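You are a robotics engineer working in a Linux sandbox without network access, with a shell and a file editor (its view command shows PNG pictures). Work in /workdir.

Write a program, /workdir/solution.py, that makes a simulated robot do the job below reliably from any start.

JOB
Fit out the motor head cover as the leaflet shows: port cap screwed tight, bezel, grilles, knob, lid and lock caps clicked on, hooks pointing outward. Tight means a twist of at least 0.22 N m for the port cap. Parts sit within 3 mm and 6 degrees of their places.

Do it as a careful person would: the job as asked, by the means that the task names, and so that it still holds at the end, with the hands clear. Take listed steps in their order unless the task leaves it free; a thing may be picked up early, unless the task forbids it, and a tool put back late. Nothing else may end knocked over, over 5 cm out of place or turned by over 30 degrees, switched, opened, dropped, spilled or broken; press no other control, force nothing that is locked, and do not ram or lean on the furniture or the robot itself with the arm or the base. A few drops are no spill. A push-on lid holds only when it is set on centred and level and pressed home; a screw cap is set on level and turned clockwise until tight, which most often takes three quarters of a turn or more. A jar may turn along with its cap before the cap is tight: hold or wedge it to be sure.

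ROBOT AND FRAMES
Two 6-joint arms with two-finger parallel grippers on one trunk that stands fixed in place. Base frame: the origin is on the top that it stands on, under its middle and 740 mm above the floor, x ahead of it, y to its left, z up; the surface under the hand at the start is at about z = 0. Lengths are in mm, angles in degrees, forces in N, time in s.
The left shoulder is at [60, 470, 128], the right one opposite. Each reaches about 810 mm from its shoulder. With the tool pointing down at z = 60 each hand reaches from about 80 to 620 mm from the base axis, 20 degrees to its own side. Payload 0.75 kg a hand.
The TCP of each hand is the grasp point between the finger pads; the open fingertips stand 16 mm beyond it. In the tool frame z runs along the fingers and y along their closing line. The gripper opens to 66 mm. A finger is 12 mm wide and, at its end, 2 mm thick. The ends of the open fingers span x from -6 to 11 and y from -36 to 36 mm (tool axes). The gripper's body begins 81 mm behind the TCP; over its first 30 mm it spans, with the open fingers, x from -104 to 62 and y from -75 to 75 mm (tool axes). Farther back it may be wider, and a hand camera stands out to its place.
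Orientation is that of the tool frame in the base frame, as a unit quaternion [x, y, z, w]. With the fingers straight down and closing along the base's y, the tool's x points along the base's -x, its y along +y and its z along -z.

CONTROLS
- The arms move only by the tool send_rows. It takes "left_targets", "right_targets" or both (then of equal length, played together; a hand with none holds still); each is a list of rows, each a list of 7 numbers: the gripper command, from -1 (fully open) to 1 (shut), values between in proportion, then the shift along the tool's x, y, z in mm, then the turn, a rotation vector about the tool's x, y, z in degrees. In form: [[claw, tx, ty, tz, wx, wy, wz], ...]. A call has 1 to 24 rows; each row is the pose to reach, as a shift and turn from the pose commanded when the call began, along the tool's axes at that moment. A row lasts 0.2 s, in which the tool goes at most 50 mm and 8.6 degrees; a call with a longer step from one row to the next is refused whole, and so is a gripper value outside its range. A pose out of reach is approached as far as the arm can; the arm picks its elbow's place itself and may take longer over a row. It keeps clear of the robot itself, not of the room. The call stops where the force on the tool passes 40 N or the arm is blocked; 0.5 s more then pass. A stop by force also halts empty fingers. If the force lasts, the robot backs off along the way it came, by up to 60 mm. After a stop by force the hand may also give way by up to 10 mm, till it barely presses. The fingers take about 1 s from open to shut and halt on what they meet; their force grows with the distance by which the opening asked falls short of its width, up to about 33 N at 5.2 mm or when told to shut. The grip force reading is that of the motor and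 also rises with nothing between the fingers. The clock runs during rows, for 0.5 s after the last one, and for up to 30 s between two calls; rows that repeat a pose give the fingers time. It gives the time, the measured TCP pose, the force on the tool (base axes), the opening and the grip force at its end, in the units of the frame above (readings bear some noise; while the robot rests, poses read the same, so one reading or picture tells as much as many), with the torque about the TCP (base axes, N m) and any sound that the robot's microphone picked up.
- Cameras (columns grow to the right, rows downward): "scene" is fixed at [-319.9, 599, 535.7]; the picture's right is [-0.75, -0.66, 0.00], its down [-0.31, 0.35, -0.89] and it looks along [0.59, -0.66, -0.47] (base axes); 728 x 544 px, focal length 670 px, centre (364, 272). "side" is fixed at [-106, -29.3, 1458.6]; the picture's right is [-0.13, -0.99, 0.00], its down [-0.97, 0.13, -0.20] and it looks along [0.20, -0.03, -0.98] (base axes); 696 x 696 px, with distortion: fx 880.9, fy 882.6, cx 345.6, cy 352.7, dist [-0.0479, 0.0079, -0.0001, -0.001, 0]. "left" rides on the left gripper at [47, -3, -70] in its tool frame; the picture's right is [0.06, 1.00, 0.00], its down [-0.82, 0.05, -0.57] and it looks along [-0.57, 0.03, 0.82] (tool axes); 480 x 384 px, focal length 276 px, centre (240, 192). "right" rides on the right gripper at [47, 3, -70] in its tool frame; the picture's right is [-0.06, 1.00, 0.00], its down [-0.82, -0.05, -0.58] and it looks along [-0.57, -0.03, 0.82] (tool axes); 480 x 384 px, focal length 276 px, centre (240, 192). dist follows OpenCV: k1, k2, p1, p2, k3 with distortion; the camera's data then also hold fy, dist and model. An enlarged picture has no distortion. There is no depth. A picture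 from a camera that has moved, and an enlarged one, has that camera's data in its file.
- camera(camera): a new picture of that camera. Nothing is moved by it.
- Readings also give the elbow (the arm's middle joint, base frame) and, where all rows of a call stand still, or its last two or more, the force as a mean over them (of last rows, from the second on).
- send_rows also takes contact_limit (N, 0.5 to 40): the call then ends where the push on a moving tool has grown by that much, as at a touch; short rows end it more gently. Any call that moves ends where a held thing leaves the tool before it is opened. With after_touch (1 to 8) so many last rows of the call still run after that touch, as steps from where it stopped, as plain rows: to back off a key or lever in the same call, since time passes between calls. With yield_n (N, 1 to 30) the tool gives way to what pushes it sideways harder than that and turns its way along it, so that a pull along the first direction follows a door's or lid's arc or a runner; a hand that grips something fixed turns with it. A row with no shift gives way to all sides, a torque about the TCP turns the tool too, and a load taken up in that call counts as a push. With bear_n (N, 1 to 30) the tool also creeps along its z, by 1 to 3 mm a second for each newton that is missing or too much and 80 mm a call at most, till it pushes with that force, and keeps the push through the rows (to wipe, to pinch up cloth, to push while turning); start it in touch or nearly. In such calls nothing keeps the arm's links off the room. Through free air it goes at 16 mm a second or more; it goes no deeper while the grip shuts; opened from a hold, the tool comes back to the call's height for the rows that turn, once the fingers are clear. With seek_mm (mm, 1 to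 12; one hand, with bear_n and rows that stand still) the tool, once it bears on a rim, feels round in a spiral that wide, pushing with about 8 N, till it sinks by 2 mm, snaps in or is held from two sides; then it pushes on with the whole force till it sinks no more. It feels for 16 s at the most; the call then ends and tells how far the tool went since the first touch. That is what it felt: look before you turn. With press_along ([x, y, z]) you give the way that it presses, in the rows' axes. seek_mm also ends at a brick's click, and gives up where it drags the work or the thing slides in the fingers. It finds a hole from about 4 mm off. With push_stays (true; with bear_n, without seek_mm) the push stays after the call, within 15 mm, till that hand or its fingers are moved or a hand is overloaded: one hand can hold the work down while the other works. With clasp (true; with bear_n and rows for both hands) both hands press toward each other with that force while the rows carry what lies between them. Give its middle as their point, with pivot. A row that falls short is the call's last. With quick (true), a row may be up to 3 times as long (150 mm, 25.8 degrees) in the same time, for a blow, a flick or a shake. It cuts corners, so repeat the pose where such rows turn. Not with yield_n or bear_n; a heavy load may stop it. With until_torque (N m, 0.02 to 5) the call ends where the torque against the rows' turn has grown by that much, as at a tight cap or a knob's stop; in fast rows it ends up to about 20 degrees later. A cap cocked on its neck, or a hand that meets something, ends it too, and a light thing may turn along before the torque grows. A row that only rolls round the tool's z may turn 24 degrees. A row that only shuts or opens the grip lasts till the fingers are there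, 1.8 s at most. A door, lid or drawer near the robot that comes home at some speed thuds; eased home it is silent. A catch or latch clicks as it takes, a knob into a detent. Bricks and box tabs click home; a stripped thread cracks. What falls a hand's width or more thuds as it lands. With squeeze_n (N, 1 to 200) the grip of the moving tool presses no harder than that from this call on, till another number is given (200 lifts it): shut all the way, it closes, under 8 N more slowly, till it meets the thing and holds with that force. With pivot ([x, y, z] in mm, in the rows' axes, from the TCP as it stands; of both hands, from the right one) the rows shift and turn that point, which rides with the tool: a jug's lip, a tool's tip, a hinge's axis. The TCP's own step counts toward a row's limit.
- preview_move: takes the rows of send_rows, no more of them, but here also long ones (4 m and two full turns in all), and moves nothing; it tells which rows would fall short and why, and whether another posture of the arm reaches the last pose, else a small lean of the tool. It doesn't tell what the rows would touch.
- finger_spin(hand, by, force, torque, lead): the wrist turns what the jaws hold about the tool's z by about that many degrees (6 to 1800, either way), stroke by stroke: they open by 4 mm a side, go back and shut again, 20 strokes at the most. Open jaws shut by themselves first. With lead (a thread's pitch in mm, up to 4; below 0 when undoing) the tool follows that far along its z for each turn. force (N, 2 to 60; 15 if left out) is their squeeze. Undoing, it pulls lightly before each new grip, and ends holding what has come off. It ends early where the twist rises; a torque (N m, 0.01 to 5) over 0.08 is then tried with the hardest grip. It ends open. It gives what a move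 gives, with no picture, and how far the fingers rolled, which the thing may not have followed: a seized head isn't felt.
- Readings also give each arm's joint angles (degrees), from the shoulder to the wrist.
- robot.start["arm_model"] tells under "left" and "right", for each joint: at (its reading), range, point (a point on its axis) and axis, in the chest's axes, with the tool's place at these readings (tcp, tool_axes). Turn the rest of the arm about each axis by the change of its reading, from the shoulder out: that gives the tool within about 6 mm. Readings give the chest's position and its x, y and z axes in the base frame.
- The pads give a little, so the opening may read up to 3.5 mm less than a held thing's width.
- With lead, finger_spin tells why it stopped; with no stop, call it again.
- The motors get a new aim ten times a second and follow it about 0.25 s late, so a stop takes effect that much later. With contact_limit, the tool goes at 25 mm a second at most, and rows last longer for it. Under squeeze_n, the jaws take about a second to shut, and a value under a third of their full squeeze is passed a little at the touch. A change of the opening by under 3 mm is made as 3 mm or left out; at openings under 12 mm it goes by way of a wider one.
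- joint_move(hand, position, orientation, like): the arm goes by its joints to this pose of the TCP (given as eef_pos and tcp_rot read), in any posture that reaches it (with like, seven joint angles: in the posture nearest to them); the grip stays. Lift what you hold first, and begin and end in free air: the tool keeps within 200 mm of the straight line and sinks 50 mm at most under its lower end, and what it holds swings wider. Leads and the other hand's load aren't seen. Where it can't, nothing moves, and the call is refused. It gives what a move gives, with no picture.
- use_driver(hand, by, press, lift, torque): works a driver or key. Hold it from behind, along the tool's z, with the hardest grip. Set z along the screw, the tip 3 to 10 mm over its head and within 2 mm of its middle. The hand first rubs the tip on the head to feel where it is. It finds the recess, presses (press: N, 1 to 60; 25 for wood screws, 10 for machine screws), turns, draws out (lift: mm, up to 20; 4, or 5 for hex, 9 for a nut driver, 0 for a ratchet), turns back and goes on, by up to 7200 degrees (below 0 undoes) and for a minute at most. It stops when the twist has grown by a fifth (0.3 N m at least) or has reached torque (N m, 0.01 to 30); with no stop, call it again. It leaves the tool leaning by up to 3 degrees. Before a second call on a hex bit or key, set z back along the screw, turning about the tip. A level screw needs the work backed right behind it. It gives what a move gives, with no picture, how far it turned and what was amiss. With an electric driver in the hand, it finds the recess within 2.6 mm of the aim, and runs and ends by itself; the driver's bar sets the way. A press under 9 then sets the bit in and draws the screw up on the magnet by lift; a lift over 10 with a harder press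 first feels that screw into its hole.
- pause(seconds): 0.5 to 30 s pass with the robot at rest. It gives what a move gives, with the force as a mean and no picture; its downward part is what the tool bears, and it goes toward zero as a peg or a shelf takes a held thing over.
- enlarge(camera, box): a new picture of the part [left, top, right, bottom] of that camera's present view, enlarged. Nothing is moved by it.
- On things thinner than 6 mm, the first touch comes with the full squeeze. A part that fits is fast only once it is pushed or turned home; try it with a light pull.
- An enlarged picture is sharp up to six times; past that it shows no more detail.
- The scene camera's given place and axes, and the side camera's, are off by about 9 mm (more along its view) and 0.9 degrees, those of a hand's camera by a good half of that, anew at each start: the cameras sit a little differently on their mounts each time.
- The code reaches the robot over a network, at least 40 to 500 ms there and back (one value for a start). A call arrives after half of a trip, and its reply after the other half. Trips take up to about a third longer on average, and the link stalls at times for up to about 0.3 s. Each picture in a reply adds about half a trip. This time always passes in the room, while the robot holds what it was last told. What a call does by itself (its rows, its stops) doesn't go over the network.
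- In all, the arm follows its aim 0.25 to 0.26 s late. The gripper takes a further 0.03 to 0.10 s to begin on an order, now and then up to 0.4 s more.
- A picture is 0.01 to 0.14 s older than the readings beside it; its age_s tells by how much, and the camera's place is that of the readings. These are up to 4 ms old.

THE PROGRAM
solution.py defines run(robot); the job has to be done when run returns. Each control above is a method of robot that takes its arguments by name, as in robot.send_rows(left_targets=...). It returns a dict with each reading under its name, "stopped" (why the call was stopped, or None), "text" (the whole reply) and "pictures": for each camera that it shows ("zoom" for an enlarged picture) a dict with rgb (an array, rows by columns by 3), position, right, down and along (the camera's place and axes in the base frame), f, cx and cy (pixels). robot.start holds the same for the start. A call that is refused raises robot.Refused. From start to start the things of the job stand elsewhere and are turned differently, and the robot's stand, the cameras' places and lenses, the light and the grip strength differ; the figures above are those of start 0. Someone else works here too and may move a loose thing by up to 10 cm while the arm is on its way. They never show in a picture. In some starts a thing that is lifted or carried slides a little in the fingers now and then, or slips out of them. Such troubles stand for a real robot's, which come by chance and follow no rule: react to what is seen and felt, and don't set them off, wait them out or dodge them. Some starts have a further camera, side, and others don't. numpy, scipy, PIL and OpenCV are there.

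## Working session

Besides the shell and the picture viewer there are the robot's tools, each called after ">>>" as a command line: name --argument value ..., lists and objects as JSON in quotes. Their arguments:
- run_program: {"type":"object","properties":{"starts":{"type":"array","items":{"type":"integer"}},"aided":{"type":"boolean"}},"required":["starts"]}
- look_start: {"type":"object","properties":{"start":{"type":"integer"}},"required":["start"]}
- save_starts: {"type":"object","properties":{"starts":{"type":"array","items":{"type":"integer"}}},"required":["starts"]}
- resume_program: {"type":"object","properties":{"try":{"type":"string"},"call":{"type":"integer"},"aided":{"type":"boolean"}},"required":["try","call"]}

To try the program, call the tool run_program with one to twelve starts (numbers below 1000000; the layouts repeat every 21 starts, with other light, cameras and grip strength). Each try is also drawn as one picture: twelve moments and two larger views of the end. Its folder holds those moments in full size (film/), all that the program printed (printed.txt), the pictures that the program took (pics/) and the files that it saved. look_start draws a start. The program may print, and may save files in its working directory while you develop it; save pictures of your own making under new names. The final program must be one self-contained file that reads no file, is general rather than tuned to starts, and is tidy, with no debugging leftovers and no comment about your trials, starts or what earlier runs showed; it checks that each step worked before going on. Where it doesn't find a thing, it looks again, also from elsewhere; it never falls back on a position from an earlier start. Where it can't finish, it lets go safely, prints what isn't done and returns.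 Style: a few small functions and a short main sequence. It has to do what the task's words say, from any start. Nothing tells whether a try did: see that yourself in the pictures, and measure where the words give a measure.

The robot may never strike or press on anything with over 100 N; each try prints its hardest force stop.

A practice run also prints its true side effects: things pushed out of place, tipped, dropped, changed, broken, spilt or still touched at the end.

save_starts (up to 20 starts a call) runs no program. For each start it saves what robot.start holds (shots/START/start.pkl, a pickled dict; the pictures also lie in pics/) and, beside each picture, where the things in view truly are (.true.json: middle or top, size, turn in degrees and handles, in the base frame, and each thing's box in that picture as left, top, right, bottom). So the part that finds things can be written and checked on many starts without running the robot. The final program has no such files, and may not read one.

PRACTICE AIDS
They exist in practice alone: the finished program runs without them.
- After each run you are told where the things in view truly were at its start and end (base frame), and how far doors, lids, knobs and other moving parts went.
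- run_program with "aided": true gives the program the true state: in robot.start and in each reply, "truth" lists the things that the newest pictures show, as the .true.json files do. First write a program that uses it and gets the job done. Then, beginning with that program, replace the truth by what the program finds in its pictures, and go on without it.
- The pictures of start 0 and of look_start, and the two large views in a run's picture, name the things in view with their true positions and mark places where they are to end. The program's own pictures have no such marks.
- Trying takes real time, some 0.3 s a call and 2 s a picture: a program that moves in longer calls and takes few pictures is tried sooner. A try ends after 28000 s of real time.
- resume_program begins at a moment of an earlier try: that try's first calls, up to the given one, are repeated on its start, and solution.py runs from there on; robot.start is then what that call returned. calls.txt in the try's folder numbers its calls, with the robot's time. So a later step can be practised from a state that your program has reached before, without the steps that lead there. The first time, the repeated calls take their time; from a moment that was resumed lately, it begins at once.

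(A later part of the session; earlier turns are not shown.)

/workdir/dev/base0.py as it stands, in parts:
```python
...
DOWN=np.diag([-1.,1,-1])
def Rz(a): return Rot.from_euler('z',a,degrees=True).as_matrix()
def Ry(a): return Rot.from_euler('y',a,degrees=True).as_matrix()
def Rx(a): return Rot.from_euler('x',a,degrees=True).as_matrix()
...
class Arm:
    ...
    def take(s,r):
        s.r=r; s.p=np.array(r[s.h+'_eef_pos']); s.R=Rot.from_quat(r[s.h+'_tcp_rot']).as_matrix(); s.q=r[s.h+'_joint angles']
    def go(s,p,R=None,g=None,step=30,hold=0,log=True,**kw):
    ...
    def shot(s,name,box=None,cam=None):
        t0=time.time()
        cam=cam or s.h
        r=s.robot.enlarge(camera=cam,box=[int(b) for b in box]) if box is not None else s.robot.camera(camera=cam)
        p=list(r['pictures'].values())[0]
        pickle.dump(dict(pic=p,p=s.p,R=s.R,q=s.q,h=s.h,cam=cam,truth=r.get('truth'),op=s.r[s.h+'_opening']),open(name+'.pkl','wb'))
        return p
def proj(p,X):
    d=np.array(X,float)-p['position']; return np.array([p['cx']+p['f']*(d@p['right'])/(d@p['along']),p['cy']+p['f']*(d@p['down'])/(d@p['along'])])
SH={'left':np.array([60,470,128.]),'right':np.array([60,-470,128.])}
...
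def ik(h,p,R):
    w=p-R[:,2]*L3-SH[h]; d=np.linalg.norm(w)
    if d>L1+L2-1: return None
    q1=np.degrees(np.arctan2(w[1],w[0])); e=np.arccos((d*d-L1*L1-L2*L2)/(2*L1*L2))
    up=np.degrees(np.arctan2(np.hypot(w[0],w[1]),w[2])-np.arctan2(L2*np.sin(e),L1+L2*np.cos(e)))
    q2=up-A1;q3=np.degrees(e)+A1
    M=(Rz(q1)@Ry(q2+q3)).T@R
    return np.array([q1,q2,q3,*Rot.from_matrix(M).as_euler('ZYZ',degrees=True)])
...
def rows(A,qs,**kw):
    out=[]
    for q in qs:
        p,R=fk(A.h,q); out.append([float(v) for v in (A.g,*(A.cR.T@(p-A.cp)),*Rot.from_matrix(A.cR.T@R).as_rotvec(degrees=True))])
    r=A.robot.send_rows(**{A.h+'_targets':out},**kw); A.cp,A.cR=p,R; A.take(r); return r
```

View /workdir/pics/m.png

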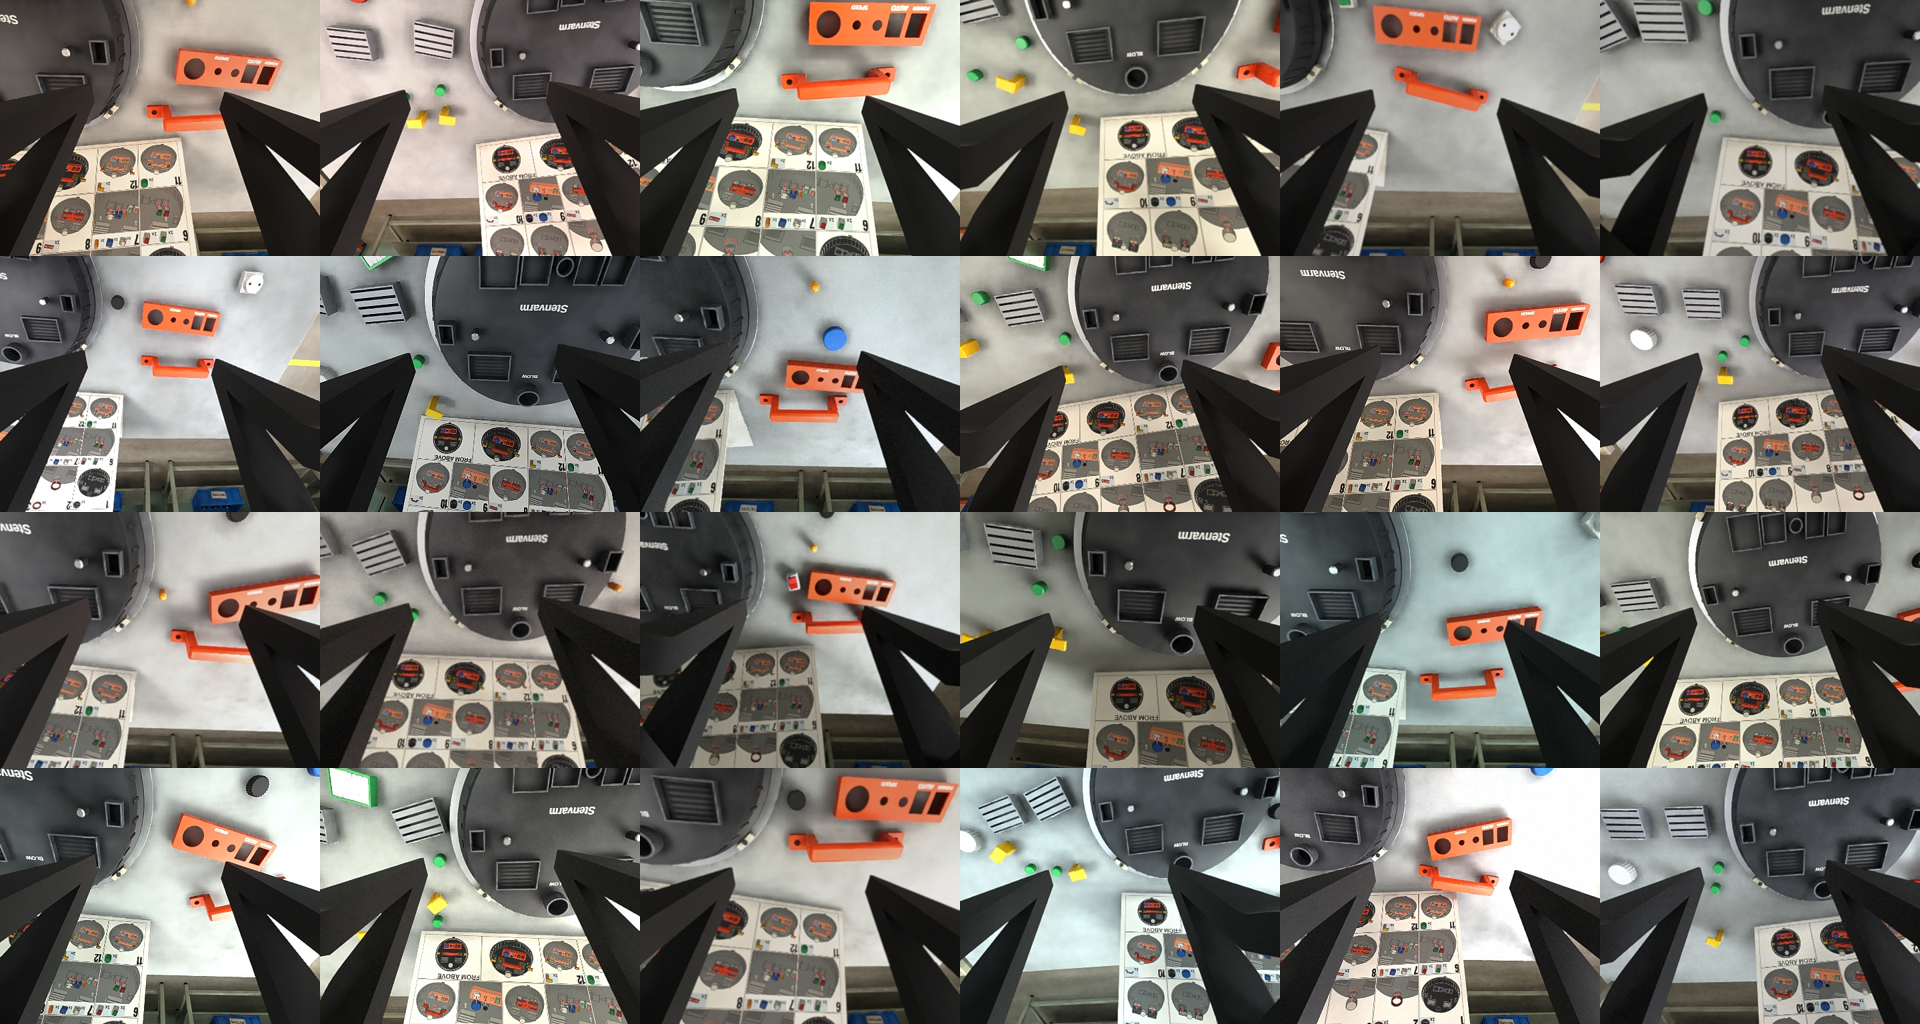

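```bash
cd /workdir && cat dev/base0.py > solution.py; cat >> solution.py <<'EOF'
def ok(h,p,R):
    q=ik(h,p,R); return q is not None and q[2]>30 and q[1]<66 and 12<q[4]<120 and abs(q[3])<160 and abs(q[5])<160
def run(robot):
    L,R=Arm(robot,'left'),Arm(robot,'right')
    t0=time.time()
    # fingers: own view at several openings, and from the other hand
    R.go([330,-430,160],Rz(0)@Ry(25)@DOWN,log=False); L.go([330,480,160],Ry(25)@DOWN,log=False)
    for A in (L,R):
        for i,g in enumerate((-1,-.5,0,.5,1)):
            A.go(A.cp,g=g,hold=5,log=False); A.shot(f'fin_{A.h}{i}'); print(A.h,g,A.r[A.h+'_opening'],A.r[A.h+'_finger_force'])
    L.go([260,130,200],Rz(-70)@Ry(-55)@DOWN,g=-1,log=False)
    for i,(yaw,g) in enumerate(((110,-1),(110,1),(20,1),(65,-1),(-70,-1))):
        R.go([330,-130,150],Rz(yaw)@DOWN,g=g,hold=5,log=False); L.shot(f'grip{i}'); pickle.dump((R.p,R.R),open(f'grip{i}_pose.pkl','wb'))
        u=proj(L.shot('tmp'),R.p+[0,0,35]); L.shot(f'grip{i}z',[u[0]-80,max(0,u[1]-64),u[0]+80,min(384,u[1]+64)])
    R.go([330,-400,200],DOWN,g=-1,log=False)
    c=np.array([300,-100,55.]); rng=np.random.default_rng(1)
    for A in (L,R):
        k=0; rad=c[:2]-SH[A.h][:2]; ra=np.degrees(np.arctan2(rad[1],rad[0]))
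        while k<22:
            Rt=Rz(ra+rng.uniform(-60,60))@Ry(-rng.uniform(-20,35))@Rx(rng.uniform(-15,15))@DOWN
            al=Rt@np.array([-0.4,0,0.92]); p=c+np.r_[rng.uniform(-40,40,2),0]-al*rng.uniform(150,330)-Rt@np.array([47,0,-70])
            if p[2]<115 or p[0]>380 or not ok(A.h,p,Rt) or not ok(A.h,(p+A.cp)/2,Rot.from_matrix([Rt,A.cR]).mean().as_matrix()): continue
            A.go(p,Rt,log=False,hold=2); A.shot(f'cal_{A.h}{k}'); k+=1
            if np.linalg.norm(A.p-A.cp)>20: print('short',A.r['text'][-300:]); A.cp,A.cR=A.p.copy(),A.R.copy()
        if A is L: L.go([300,450,200],DOWN,log=False)
    print('real',time.time()-t0)
    R.go([260,-130,130],Rz(80)@Ry(-10)@DOWN)
    k=0
    for i in range(8):
        R.take(robot.pause(seconds=1)); print('pause',R.r['t'],R.p-R.cp); R.shot(f'jit{k}'); k+=1
    for i in range(8):
        R.go(R.cp,log=False); print('zero',R.r['t'],R.p-R.cp); R.shot(f'jit{k}'); k+=1
    q=ik('right',R.cp,R.cR)
    for j in range(6):
        for sg in (1,-1):
            d=np.eye(6)[j]*sg*(2 if j<3 else 5); rows(R,[q+d,q+d,q+d,q+d/2,q,q]); R.shot(f'jit{k}'); k+=1
    print('real',time.time()-t0)
EOF
mkdir -p src; cat > src/a_geometry.py <<'EOF'
"""Fits out the motor head cover with two soft arms, guided by their hand cameras.

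Poses are 4 x 4 matrices, lengths mm, angles degrees.  The cover's frame lies in the middle of its deck, with x toward
the port; a part's frame lies in the middle of its foot, with the cover's axes when it is fitted.
"""
import itertools
from dataclasses import dataclass, field

import cv2
import numpy as np
from scipy.optimize import least_squares
from scipy.spatial import ConvexHull
from scipy.spatial.transform import Rotation

norm = np.linalg.norm


# ---------------------------------------------------------------- poses

def shift(x=0., y=0., z=0.):
    pose = np.eye(4)
    pose[:3, 3] = x, y, z
    return pose


def turn(axis, angle):
    i, j = {'x': (1, 2), 'y': (2, 0), 'z': (0, 1)}[axis]
    c, s = np.cos(np.radians(angle)), np.sin(np.radians(angle))
    pose = np.eye(4)
    pose[i, i], pose[i, j], pose[j, i], pose[j, j] = c, -s, s, c
    return pose


def inv(pose):
    out = np.eye(4)
    out[:3, :3] = pose[:3, :3].T
    out[:3, 3] = -pose[:3, 3] @ pose[:3, :3]
    return out


def to_pose(vector):
    """The pose of a shift and a rotation vector."""
    pose = shift(*vector[:3])
    pose[:3, :3] = cv2.Rodrigues(np.radians(np.asarray(vector[3:], float)))[0]
    return pose


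def to_vector(pose):
    return np.r_[pose[:3, 3], Rotation.from_matrix(pose[:3, :3]).as_rotvec(degrees=True)]


def apply(pose, points):
    return np.asarray(points, float) @ pose[:3, :3].T + pose[:3, 3]


def yaw_of(pose):
    return np.degrees(np.arctan2(pose[1, 0] - pose[0, 1], pose[0, 0] + pose[1, 1]))


def tilt_of(pose):
    return np.degrees(np.arccos(np.clip(pose[2, 2], -1, 1)))


def wrap(angle, period=360.):
    return (angle + period / 2) % period - period / 2


def doubt(sigmas, frame=np.eye(4)):
    """Columns of likely small motions, from their sizes along and about the axes of a frame."""
    axes, origin = frame[:3, :3], frame[:3, 3]
    swing = np.radians(np.cross(origin, axes.T).T)
    return np.block([[axes, swing], [np.zeros((3, 3)), axes]]) * np.asarray(sigmas, float)


# ---------------------------------------------------------------- shapes

def rect(dx, dy, z, x=0., y=0.):
    return np.array([[x + i * dx / 2, y + j * dy / 2, z] for i, j in ((1, 1), (-1, 1), (-1, -1), (1, -1))])


def circle(r, z, x=0., y=0., n=32):
    a = np.arange(n) * 2 * np.pi / n
    r = r * (1 + (np.pi / n) ** 2 / 3)
    return np.c_[x + r * np.cos(a), y + r * np.sin(a), np.full(n, float(z))]


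def box(dx, dy, z0, z1, bevel=0., x=0., y=0.):
    b = 2 * bevel
    levels = [(dx - b, dy - b, z0), (dx - b, dy - b, z1)]
    if bevel:
        levels += [(dx - i, dy - b + i, z) for i in (0, b) for z in (z0 + bevel, z1 - bevel)]
    return np.vstack([rect(*level, x, y) for level in levels])


def lathe(*profile, x=0., y=0., n=32):
    return np.vstack([circle(r, z, x, y, n) for r, z in profile])


def planes_of(corners):
    return np.unique(ConvexHull(corners).equations.round(5), axis=0).astype('f4')


def crossing(planes, points, eye):
    """Where the rays from the points (0) to the eye (1) enter and leave a convex body."""
    start = points @ planes[:, :3].T + planes[:, 3]
    rate = planes[:, :3] @ eye + planes[:, 3] - start
    at = -start / np.where(np.abs(rate) < 1e-6, 1e-6, rate)
    return np.where(rate <= -1e-6, at, -9).max(1), np.where(rate > -1e-6, at, 9).min(1)


class Shape:
    """A body as a camera sees it: convex solids with holes that hide things, and edges to look for."""
    UP = np.array([0., 0., 1.])

    def __init__(self):
        self.solids, self.corners, self.edges = [], np.zeros((0, 3)), np.zeros((0, 14))

    def add_edges(self, a, b, left, right, smooth=0., width=0.):
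        columns = np.broadcast_arrays(a, b, left, right)
        self.edges = np.vstack([self.edges, np.c_[np.hstack(columns), smooth + 0 * a[:, 0], width + 0 * a[:, 0]]])
        return self

    def solid(self, corners, drawn=True):
        centre = (corners.min(0) + corners.max(0)) / 2
        self.solids.append((planes_of(corners), [], centre, norm(corners - centre, axis=1).max()))
        self.corners = np.vstack([self.corners, corners])
        if not drawn:
            return self
        hull = ConvexHull(corners)
        face, side = np.nonzero(hull.neighbors > np.arange(len(hull.simplices))[:, None])
        left, right = hull.equations[face, :3], hull.equations[hull.neighbors[face, side], :3]
        a, b = (corners[hull.simplices[face, (side + k) % 3]] for k in (1, 2))
        flat = (left * right).sum(1)
        real = flat < 0.9999
        return self.add_edges(a[real], b[real], left[real], right[real], flat[real] > 0.92)

    def hole(self, rim, depth):
        """Cuts a hole down into the last solid."""
        self.solids[-1][1].append(planes_of(np.vstack([rim + self.UP, rim - self.UP * depth])))
        return self.line(rim)

    def line(self, loop, width=0.):
        """A closed line seen from above: a step in colour or, with a width, a bright rim."""
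        return self.add_edges(loop, np.roll(loop, -1, 0), self.UP, self.UP, width=width)

    def hides(self, points, eye, margin=-0.1):
        points, eye = points.astype('f4'), eye.astype('f4')
        hidden = np.zeros(len(points), bool)
        rays = (eye - points) / norm(eye - points, axis=1)[:, None]
        grow = np.float32([0, 0, 0, margin])
        for planes, holes, centre, radius in self.solids:
            along = rays @ (centre - eye)
            near = np.nonzero((norm(centre - eye) ** 2 - along ** 2 < (radius + margin + 1) ** 2) & ~hidden)[0]
            if len(near):
                enter, leave = crossing(planes - grow, points[near], eye)
                enter, leave = np.maximum(enter, 0), np.minimum(leave, 1)
                hit = leave > enter
                for hole in holes:
                    first, last = crossing(hole + grow, points[near], eye)
                    hit &= (first > enter) | (last < leave)
                hidden[near] = hit
        return hidden

    def outline(self, eye, spacing):
        """Points on the edges seen from the eye, an angle apart, with the edges' directions and widths."""
        a, b, left, right = (self.edges[:, k:k + 3] for k in (0, 3, 6, 9))
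        view = eye - (a + b) / 2
        front, other = (left * view).sum(1) > 0, (right * view).sum(1) > 0
        shown = np.where(self.edges[:, 12] > 0, front ^ other, front | other)
        length = shown * norm(np.cross(b - a, view), axis=1) / (view * view).sum(1)
        ends = np.cumsum(length)
        marks = np.arange(spacing / 2, ends[-1], spacing)
        k = np.searchsorted(ends, marks)
        points = b[k] + (a - b)[k] * ((ends[k] - marks) / length[k])[:, None]
        seen = ~self.hides(points, eye)
        k = k[seen]
        return points[seen], (b - a)[k] / norm((b - a)[k], axis=1)[:, None], self.edges[k, 13]
EOF
cat > src/c_vision.py <<'EOF'


# ---------------------------------------------------------------- fitting shapes to pictures

class Picture:
    def __init__(self, data):
        self.f, self.centre = data['f'], np.array([data['cx'], data['cy']]) - 0.5
        self.pose = shift(*data['position'])
        self.pose[:3, :3] = Rotation.from_matrix(np.c_[data['right'], data['down'], data['along']]).as_matrix()
        self.rgb = cv2.GaussianBlur(np.asarray(data['rgb'], 'f4'), (0, 0), 0.7)
        self.tone = 100 * np.log(self.rgb + 40)
        self.size = np.array(self.rgb.shape[1::-1])

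    def project(self, points):
        """Pixels of points given in the camera's frame."""
        return self.centre + self.f * points[..., :2] / np.maximum(points[..., 2:], 1.)

    def shows(self, pixels, border=3):
        return ((pixels > border) & (pixels < self.size - 1 - border)).all(-1)

    def edges_near(self, pixels, normals, widths, reach, keep=6):
        """Offsets and strengths (0 to 1) of the clearest steps or bright rims across each pixel."""
        steps = np.arange(-reach - 8, reach + 9, dtype=float)
        line = pixels[:, None] + steps[:, None] * normals[:, None]
        aside = 1.5 * normals[:, None, ::-1] * [1, -1]
        before, middle, after = (sample(self.tone, line + k * aside) for k in (-1, 0, 1))
        slope = np.gradient((before + middle + after) / 3, axis=1)
        signal = np.sqrt(3 * slope.var(2) + slope.mean(2) ** 2)
        skew = np.sqrt(((after - before) ** 2).mean(2)) / 3
        rims = np.nonzero(widths > 0)[0]
        if len(rims):
            rise = np.ascontiguousarray(slope[rims].mean(2))
            grid = np.stack(np.meshgrid(np.arange(len(steps)), np.arange(len(rims))), -1)
            half = np.clip(widths[rims] / 2, 1.2, 7)[:, None, None] * [1, 0]
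            signal[rims] = np.sqrt(sample(rise, grid - half).clip(0) * (-sample(rise, grid + half)).clip(0))
        low, peak, high = signal[:, 7:-9], signal[:, 8:-8], signal[:, 9:-7]
        clear = (peak - 1.5 * skew[:, 8:-8] - 0.3).clip(0) * ((peak > low) & (peak >= high))
        offsets = steps[8:-8] + ((high - low) / (2 * np.maximum(2 * peak - low - high, 1e-6))).clip(-.5, .5)
        best = np.argsort(-clear, axis=1)[:, :keep]
        clear = np.take_along_axis(clear, best, 1)
        return np.take_along_axis(offsets, best, 1).astype('f4'), (clear / (clear + 2.5)).astype('f4')


def sample(image, pixels):
    return cv2.remap(image, np.asarray(pixels, 'f4'), None, cv2.INTER_LINEAR, borderMode=cv2.BORDER_REPLICATE)


def in_view(picture, points, blockers):
    """Which points of the camera's frame lie in the picture and behind none of the (shape, pose, margin) blockers."""
    seen = picture.shows(picture.project(points)) & (points[:, 2] > 15)
    for shape, pose, margin in blockers:
        back = inv(pose)
        seen[seen] = ~shape.hides(apply(back, points[seen]), back[:3, 3], margin)
    return seen


def trace(picture, shape, pose, blockers, most=500):
    """A shape's visible edge points: pixels, normals, widths, and how they move across with a motion of the shape."""
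    points, along, widths = shape.outline(inv(pose)[:3, 3], 2.5 / picture.f)
    seen = np.nonzero(picture.shows(picture.project(apply(pose, points))))[0]
    seen = seen[::len(seen) // (2 * most) + 1]
    seen = seen[in_view(picture, apply(pose, points[seen]), blockers)]
    seen = seen[np.linspace(0, len(seen) - 1, min(most, len(seen))).astype(int)]
    points, spots = points[seen], apply(pose, points[seen])
    across = np.cross(spots, along[seen] @ pose[:3, :3].T)
    across /= np.maximum(norm(across[:, :2], axis=1), 1e-9)[:, None]
    pull = across @ pose[:3, :3] * (picture.f / spots[:, 2:])
    slopes = np.c_[pull, np.radians(np.cross(points, pull))]
    return picture.project(spots), across[:, :2], widths[seen] * norm(pull, axis=1), slopes


@dataclass
class Fit:
    pose: np.ndarray
    score: float = 0.       # the share of the visible edges that the picture bears out
    count: int = 0          # how many edge points were visible
    spread: np.ndarray = field(default_factory=lambda: 1e4 * np.eye(6))


def match(slopes, offsets, strengths, guesses, origin, blurs):
    """Slides each guess toward the edges near it; gives the best one, its score and its information matrix."""
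    slopes, unit = slopes.astype('f4'), np.eye(slopes.shape[1])
    worth = min(1., 60 / len(slopes))
    for blur in blurs:
        gaps = offsets - (guesses.astype('f4') @ slopes.T)[..., None]
        belief = strengths * np.exp(gaps * gaps * np.float32(-0.5 / blur ** 2))
        total = belief.sum(2) + 1e-9
        weight = total / (total + 0.25) * (worth / (0.6 * blur) ** 2)
        information = (slopes.T * weight[:, None]) @ slopes + unit
        push = (weight * (belief * gaps).sum(2) / total) @ slopes - (guesses + origin)
        guesses = guesses + np.linalg.solve(information, push[..., None])[..., 0]
    scores = belief.max(2).mean(1)
    best = np.argmax(scores - 0.003 * ((guesses + origin) ** 2).sum(1))
    return guesses[best], float(scores[best]), information[best]


def fit(picture, shape, pose, motions, blockers=(), tries=40):
    """Refines a shape's pose in the camera's frame; motions (see doubt) tell how far it may be off."""
    found, moved = Fit(pose), np.zeros(motions.shape[1])
    for stage in range(3):
        pixels, normals, widths, slopes = trace(picture, shape, found.pose, blockers, (160, 260, 500)[stage])
        if len(pixels) < 12:
            return Fit(pose)
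        slopes = slopes @ motions
        scatter = np.sqrt((slopes ** 2).sum(1).mean()) + 1e-6
        wide = (min(scatter, 18.), min(scatter, 2.5), 0.)[stage]
        guesses = np.random.default_rng(stage).normal(size=((tries, tries // 2 + 1, 1)[stage], len(moved)))
        if stage == 1:
            guesses = guesses @ np.linalg.cholesky(np.linalg.inv(information)).T
        guesses *= wide / (np.sqrt(((guesses @ slopes.T) ** 2).mean()) + 1e-9)
        guesses[0] = 0
        blurs = np.geomspace(*((max(wide / 2, 1.5), 1.2, 10), (1.3, 0.8, 6), (0.9, 0.7, 6))[stage])
        offsets, strengths = picture.edges_near(pixels, normals, widths, int(2.5 * wide) + 4, (6, 4, 3)[stage])
        step, score, information = match(slopes, offsets, strengths, guesses, moved, blurs)
        moved = moved + step
        found = Fit(found.pose @ screw(motions @ step), score, len(pixels),
                    motions @ np.linalg.solve(information, motions.T))
    return found


def screw(motion):
    """The pose that a steady motion (shift and turn at once) leads to."""
    pose = to_pose(motion)
    pose[:3, 3] = to_pose(motion / 2)[:3, :3] @ motion[:3]
    return pose
EOF
```

```text
(no output)
```

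>>> run_program --starts '[0,21]'

```text
start 0: the program ran to its end; ended at 223 s after 191 calls; force stops 0; side effects: none; picture: runs/006_start0/film.png
truly, at the start (base frame, mm): red rocker switch middle [98.0, 34.0, 14.0], turned -77.0 degrees; green rocker switch middle [203.0, 176.0, 14.0], turned -89.0 degrees; pilot lens middle [257.0, 166.0, 12.0], turned -80.0 degrees; speed controller middle [164.0, 278.0, 16.0], turned -77.0 degrees; tool outlet middle [92.0, 270.0, 15.0], turned -79.0 degrees; port seal middle [204.0, -535.0, 5.0], turned -110.0 degrees; cover handle middle [424.0, 185.0, 30.0], turned -103.0 degrees; exhaust filter middle [150.0, -328.0, 10.0], turned -99.0 degrees; cord hook middle [432.0, -372.0, 21.0], turned 81.0 degrees; exhaust filter middle [49.0, -317.0, 10.0], turned -54.0 degrees; cord hook middle [426.0, -440.0, 21.0], turned -72.0 degrees; switch bezel middle [326.0, 213.0, 11.0], turned -92.0 degrees; speed knob middle [250.0, 208.0, 8.0], turned -115.0 degrees; outlet lid middle [143.0, 205.0, 7.0], turned -102.0 degrees; port cap middle [433.0, -503.0, 11.0], turned -72.0 degrees; exhaust grille middle [267.0, -345.0, 12.0], turned -72.0 degrees
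truly, at the end (base frame, mm): red rocker switch middle [98.0, 34.0, 14.0], turned -77.0 degrees; green rocker switch middle [203.0, 176.0, 14.0], turned -89.0 degrees; pilot lens middle [257.0, 166.0, 12.0], turned -80.0 degrees; speed controller middle [164.0, 278.0, 16.0], turned -77.0 degrees; tool outlet middle [92.0, 270.0, 15.0], turned -79.0 degrees; port seal middle [204.0, -535.0, 5.0], turned -110.0 degrees; cover handle middle [424.0, 185.0, 30.0], turned -103.0 degrees; exhaust filter middle [150.0, -328.0, 10.0], turned -99.0 degrees; cord hook middle [432.0, -372.0, 21.0], turned 81.0 degrees; exhaust filter middle [49.0, -317.0, 10.0], turned -54.0 degrees; cord hook middle [426.0, -440.0, 21.0], turned -72.0 degrees; switch bezel middle [326.0, 213.0, 11.0], turned -92.0 degrees; speed knob middle [250.0, 208.0, 8.0], turned -115.0 degrees; outlet lid middle [143.0, 205.0, 7.0], turned -102.0 degrees; port cap middle [433.0, -503.0, 11.0], turned -72.0 degrees; exhaust grille middle [267.0, -345.0, 12.0], turned -72.0 degrees
left -1 65.9 0.1
left -0.5 49.9 0.0
left 0 33.0 0.0
left 0.5 17.0 0.0
left 1 0.0 26.1
right -1 65.9 0.1
right -0.5 49.9 0.1
right 0 33.0 0.1
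right 0.5 16.0 0.0
right 1 0.0 25.7
real 133.61691784858704
right t 177.1 real 1.1 cmd [ 260. -130.  130.] err [-1.5 -3.2  0.9] [ 0.  -0.   0.1] F [-2.7, -4.7, -1.4] op 65.6 None
pause 178.8 [-0.8 -2.1  1.2]
pause 180.5 [-0.7 -1.9  1.3]
pause 182.3 [-0.6 -1.6  1.5]
pause 184.1 [-0.7 -1.5  1.6]
pause 185.9 [-0.6 -1.3  1.7]
pause 187.7 [-0.6 -1.1  1.8]
pause 189.4 [-0.5 -1.   1.9]
pause 191.2 [-0.4 -0.8  1.8]
zero 192.2 [-0.4 -0.7  1.8]
zero 193.2 [-0.4 -0.7  1.8]
zero 194.2 [-0.3 -0.6  1.8]
zero 195.1 [-0.3 -0.6  1.8]
zero 196.1 [-0.3 -0.5  1.9]
zero 197.1 [-0.3 -0.5  1.9]
zero 198.1 [-0.3 -0.4  1.9]
zero 199.1 [-0.3 -0.4  1.9]
real 170.98608231544495

start 21: the program ran to its end; ended at 211 s after 191 calls; force stops 0; side effects: none; picture: runs/006_start21/film.png
truly, at the start (base frame, mm): red rocker switch middle [98.0, 34.0, 14.0], turned -77.0 degrees; green rocker switch middle [203.0, 176.0, 14.0], turned -89.0 degrees; pilot lens middle [257.0, 166.0, 12.0], turned -80.0 degrees; speed controller middle [164.0, 278.0, 16.0], turned -77.0 degrees; tool outlet middle [92.0, 270.0, 15.0], turned -79.0 degrees; port seal middle [204.0, -535.0, 5.0], turned -110.0 degrees; cover handle middle [424.0, 185.0, 30.0], turned -103.0 degrees; exhaust filter middle [150.0, -328.0, 10.0], turned -99.0 degrees; cord hook middle [432.0, -372.0, 21.0], turned 81.0 degrees; exhaust filter middle [49.0, -317.0, 10.0], turned -54.0 degrees; cord hook middle [426.0, -440.0, 21.0], turned -72.0 degrees; switch bezel middle [326.0, 213.0, 11.0], turned -92.0 degrees; speed knob middle [250.0, 208.0, 8.0], turned -115.0 degrees; outlet lid middle [143.0, 205.0, 7.0], turned -102.0 degrees; port cap middle [433.0, -503.0, 11.0], turned -72.0 degrees; exhaust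 grille middle [267.0, -345.0, 12.0], turned -72.0 degrees
truly, at the end (base frame, mm): red rocker switch middle [98.0, 34.0, 14.0], turned -77.0 degrees; green rocker switch middle [203.0, 176.0, 14.0], turned -89.0 degrees; pilot lens middle [257.0, 166.0, 12.0], turned -80.0 degrees; speed controller middle [164.0, 278.0, 16.0], turned -77.0 degrees; tool outlet middle [92.0, 270.0, 15.0], turned -79.0 degrees; port seal middle [204.0, -535.0, 5.0], turned -110.0 degrees; cover handle middle [424.0, 185.0, 30.0], turned -103.0 degrees; exhaust filter middle [150.0, -328.0, 10.0], turned -99.0 degrees; cord hook middle [432.0, -372.0, 21.0], turned 81.0 degrees; exhaust filter middle [49.0, -317.0, 10.0], turned -54.0 degrees; cord hook middle [426.0, -440.0, 21.0], turned -72.0 degrees; switch bezel middle [326.0, 213.0, 11.0], turned -92.0 degrees; speed knob middle [250.0, 208.0, 8.0], turned -115.0 degrees; outlet lid middle [143.0, 205.0, 7.0], turned -102.0 degrees; port cap middle [433.0, -503.0, 11.0], turned -72.0 degrees; exhaust grille middle [267.0, -345.0, 12.0], turned -72.0 degrees
left -1 66.1 0.1
left -0.5 50.2 0.1
left 0 33.1 0.1
left 0.5 17.1 0.1
left 1 0.0 22.9
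right -1 66.1 0.1
right -0.5 50.2 0.1
right 0 33.1 0.1
right 0.5 17.1 0.0
right 1 0.0 22.3
real 128.01900792121887
right t 168.0 real 1.0 cmd [ 260. -130.  130.] err [-1.5 -4.2 -0.2] [-0.3  0.3  0.1] F [-3.2, -4.5, -1.0] op 66.1 None
pause 169.6 [-0.8 -3.5 -0.3]
pause 171.2 [-0.7 -3.2 -0.1]
pause 172.9 [-0.8 -3.1 -0.1]
pause 174.6 [-0.7 -2.9  0.1]
pause 176.2 [-0.7 -2.7  0.2]
pause 177.9 [-0.3 -2.5  0.4]
pause 179.6 [-0.3 -2.3  0.4]
pause 181.2 [-0.3 -2.2  0.5]
zero 182.1 [-0.2 -2.1  0.5]
zero 182.9 [-0.2 -2.   0.5]
zero 183.8 [-0.2 -2.   0.6]
zero 184.7 [-0.4 -1.8  0.6]
zero 185.5 [-0.4 -1.7  0.6]
zero 186.4 [-0.4 -1.7  0.6]
zero 187.3 [-0.4 -1.6  0.6]
zero 188.1 [-0.4 -1.6  0.6]
real 162.62283062934875
```

```bash
cd /workdir; ls runs; cat > dev/util.py <<'EOF'
import sys,glob,pickle,json,time
import numpy as np, cv2
from PIL import Image
np.set_printoptions(precision=2,suppress=True,linewidth=200)
def load(f): return pickle.load(open(f,'rb'))
def sheet(ims,cols,out='/workdir/pics/m.png',size=(480,384)):
    W=Image.new('RGB',(size[0]*cols,size[1]*((len(ims)+cols-1)//cols)))
    for i,m in enumerate(ims): W.paste(Image.fromarray(m).resize(size,Image.LANCZOS),((i%cols)*size[0],(i//cols)*size[1]))
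    W.save(out)
def source(): return ''.join(open(f).read() for f in sorted(glob.glob('/workdir/src/[a-y]_*.py')))
EOF
python3 - <<'EOF'
import sys; sys.path.insert(0,'/workdir/dev')
from util import *
d=sorted(glob.glob('/workdir/runs/*_start0'))[-1]
sheet([load(f'{d}/{n}.pkl')['pic']['rgb'] for n in 'fin_left0 fin_left2 fin_left4 grip0 grip2 grip4 grip0z grip1z grip2z'.split()],3)
EOF
```

```text
003_start0
004_start0
005_start0
006_start0
006_start21
```

View /workdir/pics/m.png

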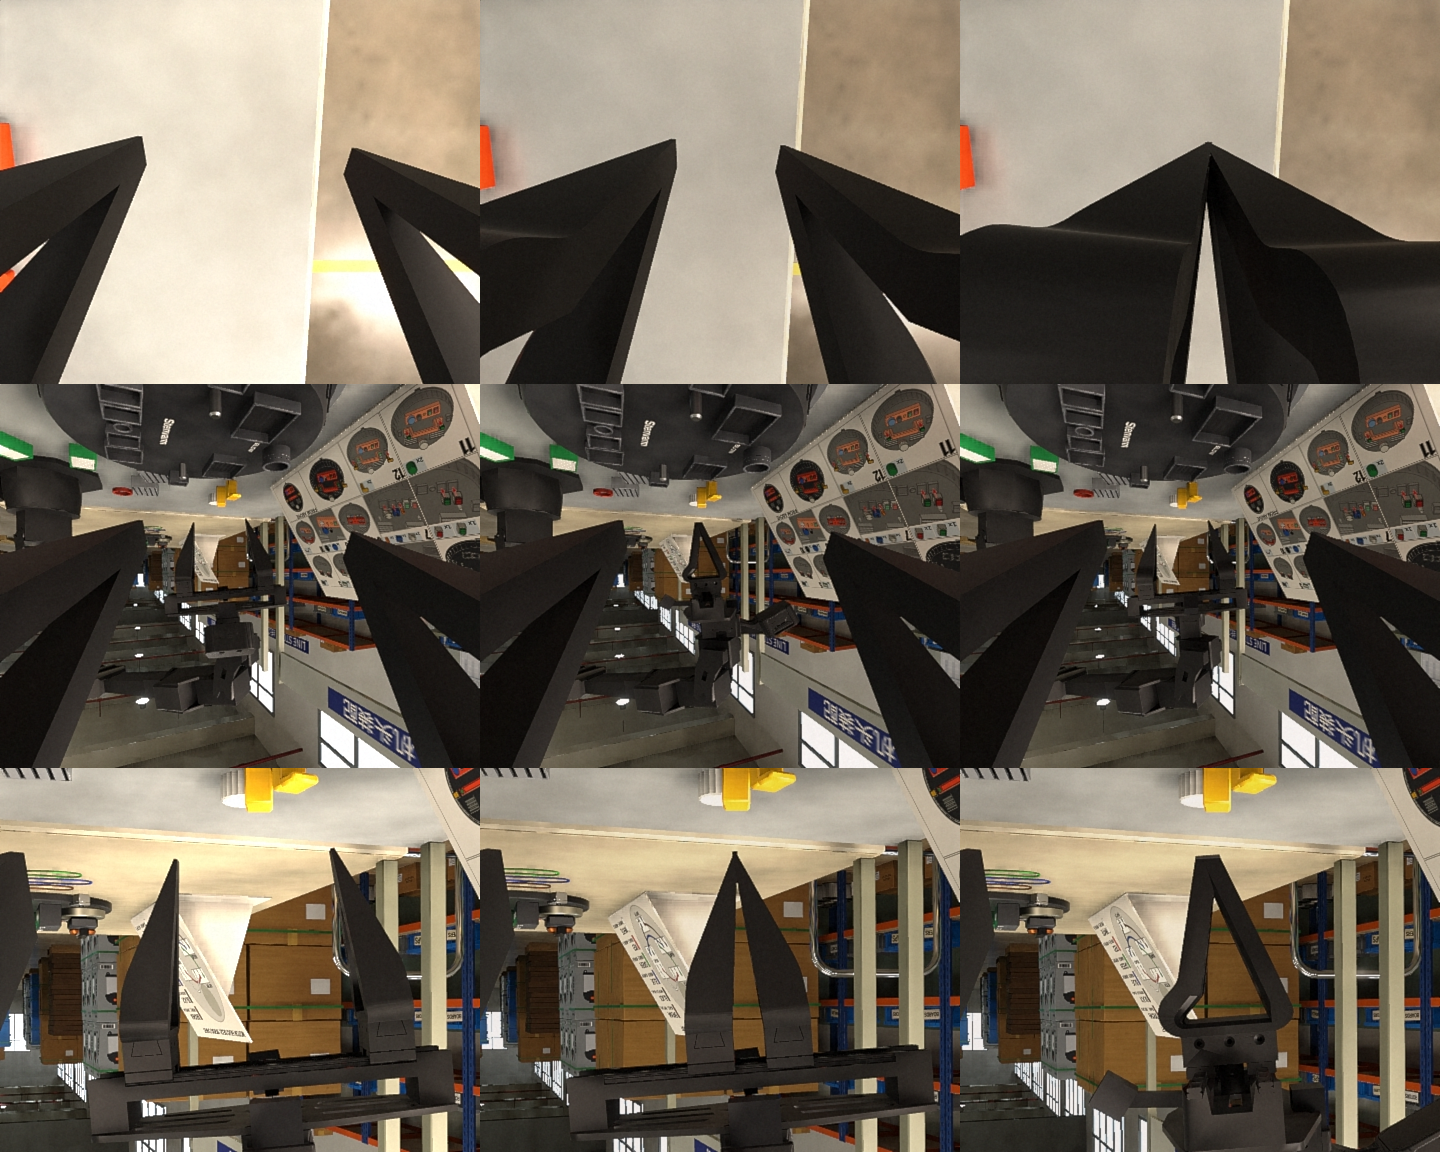

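```bash
cd /workdir && cat > dev/bundle.py <<'EOF'
from util import *
exec(open('/workdir/src/a_geometry.py').read()+open('/workdir/src/c_vision.py').read())
def nearest_disp(shape,pts,along,widths):
    a,b=shape.edges[:,:3],shape.edges[:,3:6]; d=b-a; L=norm(d,axis=1); u=d/L[:,None]
    t=np.clip(pts@u.T-(a*u).sum(1),-.05,L+.05); c=a[None]+t[...,None]*u[None]-pts[:,None]
    cost=norm(c,axis=2)+3*(1-np.abs(along@u.T))+np.abs(widths[:,None]-shape.edges[:,13]); k=cost.argmin(1)
    return c[np.arange(len(pts)),k]
def samples(pic,shape,pose,blockers,most=700):
    pts,al,w=shape.outline(inv(pose)[:3,3],2.5/pic.f); s=np.nonzero(in_view(pic,apply(pose,pts),blockers))[0]; s=s[::len(s)//most+1]
    pts,al,w=pts[s],al[s],w[s]; sp=apply(pose,pts); ac=np.cross(sp,al@pose[:3,:3].T); ac/=norm(ac[:,:2],axis=1)[:,None]
    pull=ac@pose[:3,:3]*(pic.f/sp[:,2:]); return pts,al,w,pic.project(sp),ac[:,:2],pull,np.c_[pull,np.radians(np.cross(pts,pull))]
def bundle(build,P,free,views,blurs=(2,1.5,1.2,1,.8,.8,.8),sig=2.):
    """views: dict(pic,pose,motions,blockers,arg,group)"""
    P=dict(P); P0=dict(P); groups=sorted({v.get('group',i) for i,v in enumerate(views)},key=str); n=len(free); Z={g:None for g in groups}
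    for blur in blurs:
        cache={}; N=n+6*len(groups); H=np.zeros((N,N)); g=np.zeros(N)
        for i,v in enumerate(views):
            arg=v.get('arg')
            if arg not in cache: cache[arg]=[build(P,arg)]+[build({**P,k:P[k]+.02},arg) for k in free]
            S=cache[arg]; pts,al,w,px,nn,pull,J=samples(v['pic'],S[0],v['pose'],v.get('blockers',()),v.get('most',500))
            if len(pts)<10: continue
            b=blur*v.get('scale',1)
            off,st=v['pic'].edges_near(px,nn,w*norm(pull,axis=1),int(3*b)+3)
            be=st*np.exp(-.5*(off/b)**2); tot=be.sum(1)+1e-9; r=(be*off).sum(1)/tot; wt=tot/(tot+.25)/b**2; v['score']=be.max(1).mean(); v['rms']=np.sqrt((wt*r*r).sum()/wt.sum())
            Jp=np.array([(np.clip(nearest_disp(s,pts,al,w)/.02,-3,3)*pull).sum(1) for s in S[1:]]).reshape(n,len(pts)).T
            k=groups.index(v.get('group',i)); A=np.c_[Jp,J@v['motions']]; ix=np.r_[np.arange(n),n+6*k+np.arange(6)]
            H[np.ix_(ix,ix)]+=(A.T*wt)@A; g[ix]+=(A.T*wt)@r
        z=np.concatenate([[(P[k]-P0[k])/sig**2 for k in free]]+[np.zeros(6) if Z[q] is None else Z[q] for q in groups])
        H+=np.diag([1/sig**2]*n+[1]*(N-n)); d=np.linalg.solve(H,g-z)
        for j,k in enumerate(free): P[k]+=d[j]
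        for k,q in enumerate(groups): Z[q]=d[n+6*k:n+6*k+6]+(0 if Z[q] is None else Z[q])
        for i,v in enumerate(views): k=groups.index(v.get('group',i)); v['pose']=v['pose']@screw(v['motions']@d[n+6*k:n+6*k+6])
    sd=np.sqrt(np.diag(np.linalg.inv(H)))[:n]
    print(', '.join(f'{k}={P[k]:.2f}({s:.2f})' for k,s in zip(free,sd)),'| score %.2f rms %.2f'%(np.mean([v.get('score',0) for v in views]),np.mean([v.get('rms',0) for v in views])))
    return P
def overlay(pic,items,k=1,text=''):
    im=cv2.resize(np.clip(255*(pic.rgb/255)**.75,0,255).astype(np.uint8),None,fx=k,fy=k,interpolation=cv2.INTER_CUBIC)
    for j,(shape,pose,bl) in enumerate(items):
        pts,_,_=shape.outline(inv(pose)[:3,3],4/k/pic.f); sp=apply(pose,pts)
        for u in (pic.project(sp[in_view(pic,sp,bl)])+.5)*k: im[int(u[1]),int(u[0])]=[(0,255,255),(255,0,255),(255,255,0),(0,255,0)][j%4]
    cv2.putText(im,text,(3,14),0,.5,(255,0,0),2)
    return im
def mount(h):
    s=1 if h=='left' else -1; d=load('/workdir/shots/0/start.pkl'); p=Picture(d['pictures'][h])
    T=shift(*d[h+'_eef_pos']); T[:3,:3]=Rotation.from_quat(d[h+'_tcp_rot']).as_matrix(); return inv(T)@p.pose
MOUNT={h:mount(h) for h in('left','right')}
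EOF
cat > dev/fingers.py <<'EOF'
from bundle import *
def build(P,op):
    S=Shape()
    for s in(1,-1):
        c=np.array([[P['x0'],P['yi'],16],[P['x1'],P['yi'],16],[P['x0'],P['t'],16],[P['x1'],P['t'],16],[P['b0'],P['bi'],-30],[P['b1'],P['bi'],-30],[P['b0'],P['bo'],-30],[P['b1'],P['bo'],-30]])
        S.solid((c+[0,op/2,0])*[1,s,1])
    S.edges[:,12]=1; S.edges=S.edges[(S.edges[:,2]>0)|(S.edges[:,5]>0)]
    return S
if __name__=='__main__':
    for h in MOUNT: print(MOUNT[h].round(4), to_vector(MOUNT[h]))
    P=dict(x0=-2,x1=7,yi=0,t=1.5,b0=-14,b1=19,bi=3,bo=14)
    views=[]
    for r in('006_start0','006_start21'):
        for h in MOUNT:
            for i in range(5):
                d=load(f'../runs/{r}/fin_{h}{i}.pkl'); views.append(dict(pic=Picture(d['pic']),pose=inv(MOUNT[h]),arg=d['op'],group=r+h,h=h,motions=doubt([2,2,2,.4,.4,.4],MOUNT[h])))
    for i in range(1,21):
        s=load(f'../shots/{i}/start.pkl')
        for h in MOUNT: views.append(dict(pic=Picture(s['pictures'][h]),pose=inv(MOUNT[h]),arg=66.,group=f'{i}{h}',h=h,motions=doubt([2,2,2,.4,.4,.4],MOUNT[h])))
    for v in views[:20]: v['pic'].tone=np.clip(v['pic'].tone,460,1000)
    P=bundle(build,P,['x0','x1','b0','b1','bi','bo'],views[:20],blurs=(20,15,10,7,5,4,3,2,2),sig=5)
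    for v in views[:20]: v['pic'].tone=100*np.log(v['pic'].rgb+40)
    P=bundle(build,P,list(P),views[:20],blurs=(2,1.5,1,1,1),sig=5)
    for v in views[20:]: v['pose']=fit(v['pic'],build(P,66.),v['pose'],v['motions']).pose
    E=np.array([to_vector(inv(MOUNT[v['h']])@inv(v['pose'])) for v in views]); print(E[:20:5]); print(np.median(E[20:],0),E[20:].std(0))
    sheet([overlay(v['pic'],[(build(P,v['arg']),v['pose'],())]) for v in [views[i] for i in (0,3,9,20,31,42)]],3)
EOF
cd dev && time python3 fingers.py
```

```text
[[  0.06  -0.82  -0.57  47.16]
 [  1.     0.05   0.03  -2.76]
 [ -0.    -0.57   0.82 -70.21]
 [  0.     0.     0.     1.  ]] [ 47.16  -2.76 -70.21 -28.04 -26.45  83.7 ]
[[ -0.06  -0.82  -0.57  46.83]
 [  1.    -0.05  -0.03   3.45]
 [ -0.    -0.57   0.82 -70.5 ]
 [  0.     0.     0.     1.  ]] [ 46.83   3.45 -70.51 -26.87 -28.49  90.32]
x0=-1.47(0.97), x1=8.48(0.97), b0=-15.41(0.95), b1=18.87(0.94), bi=3.46(0.05), bo=18.88(0.24) | score 0.81 rms 0.67
x0=-1.17(0.97), x1=8.93(0.97), yi=-0.04(0.03), t=0.53(0.13), b0=-17.09(0.94), b1=18.69(0.94), bi=4.23(0.04), bo=19.54(0.14) | score 0.77 rms 0.49
[[-2.64 -1.83  6.76  0.49  0.24  0.08]
 [ 4.11 -2.74  0.44 -0.21  0.28 -0.43]
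 [ 2.23 -1.42  2.68  0.07 -0.4  -0.24]
 [-0.88 -0.64 -1.1  -0.17 -0.21  0.09]]
[-0.17  0.    0.67 -0.11 -0.02 -0.23] [2.02 2.87 4.34 0.24 0.49 0.49]
real	0m6.417s
user	0m5.164s
sys	0m0.696s
```

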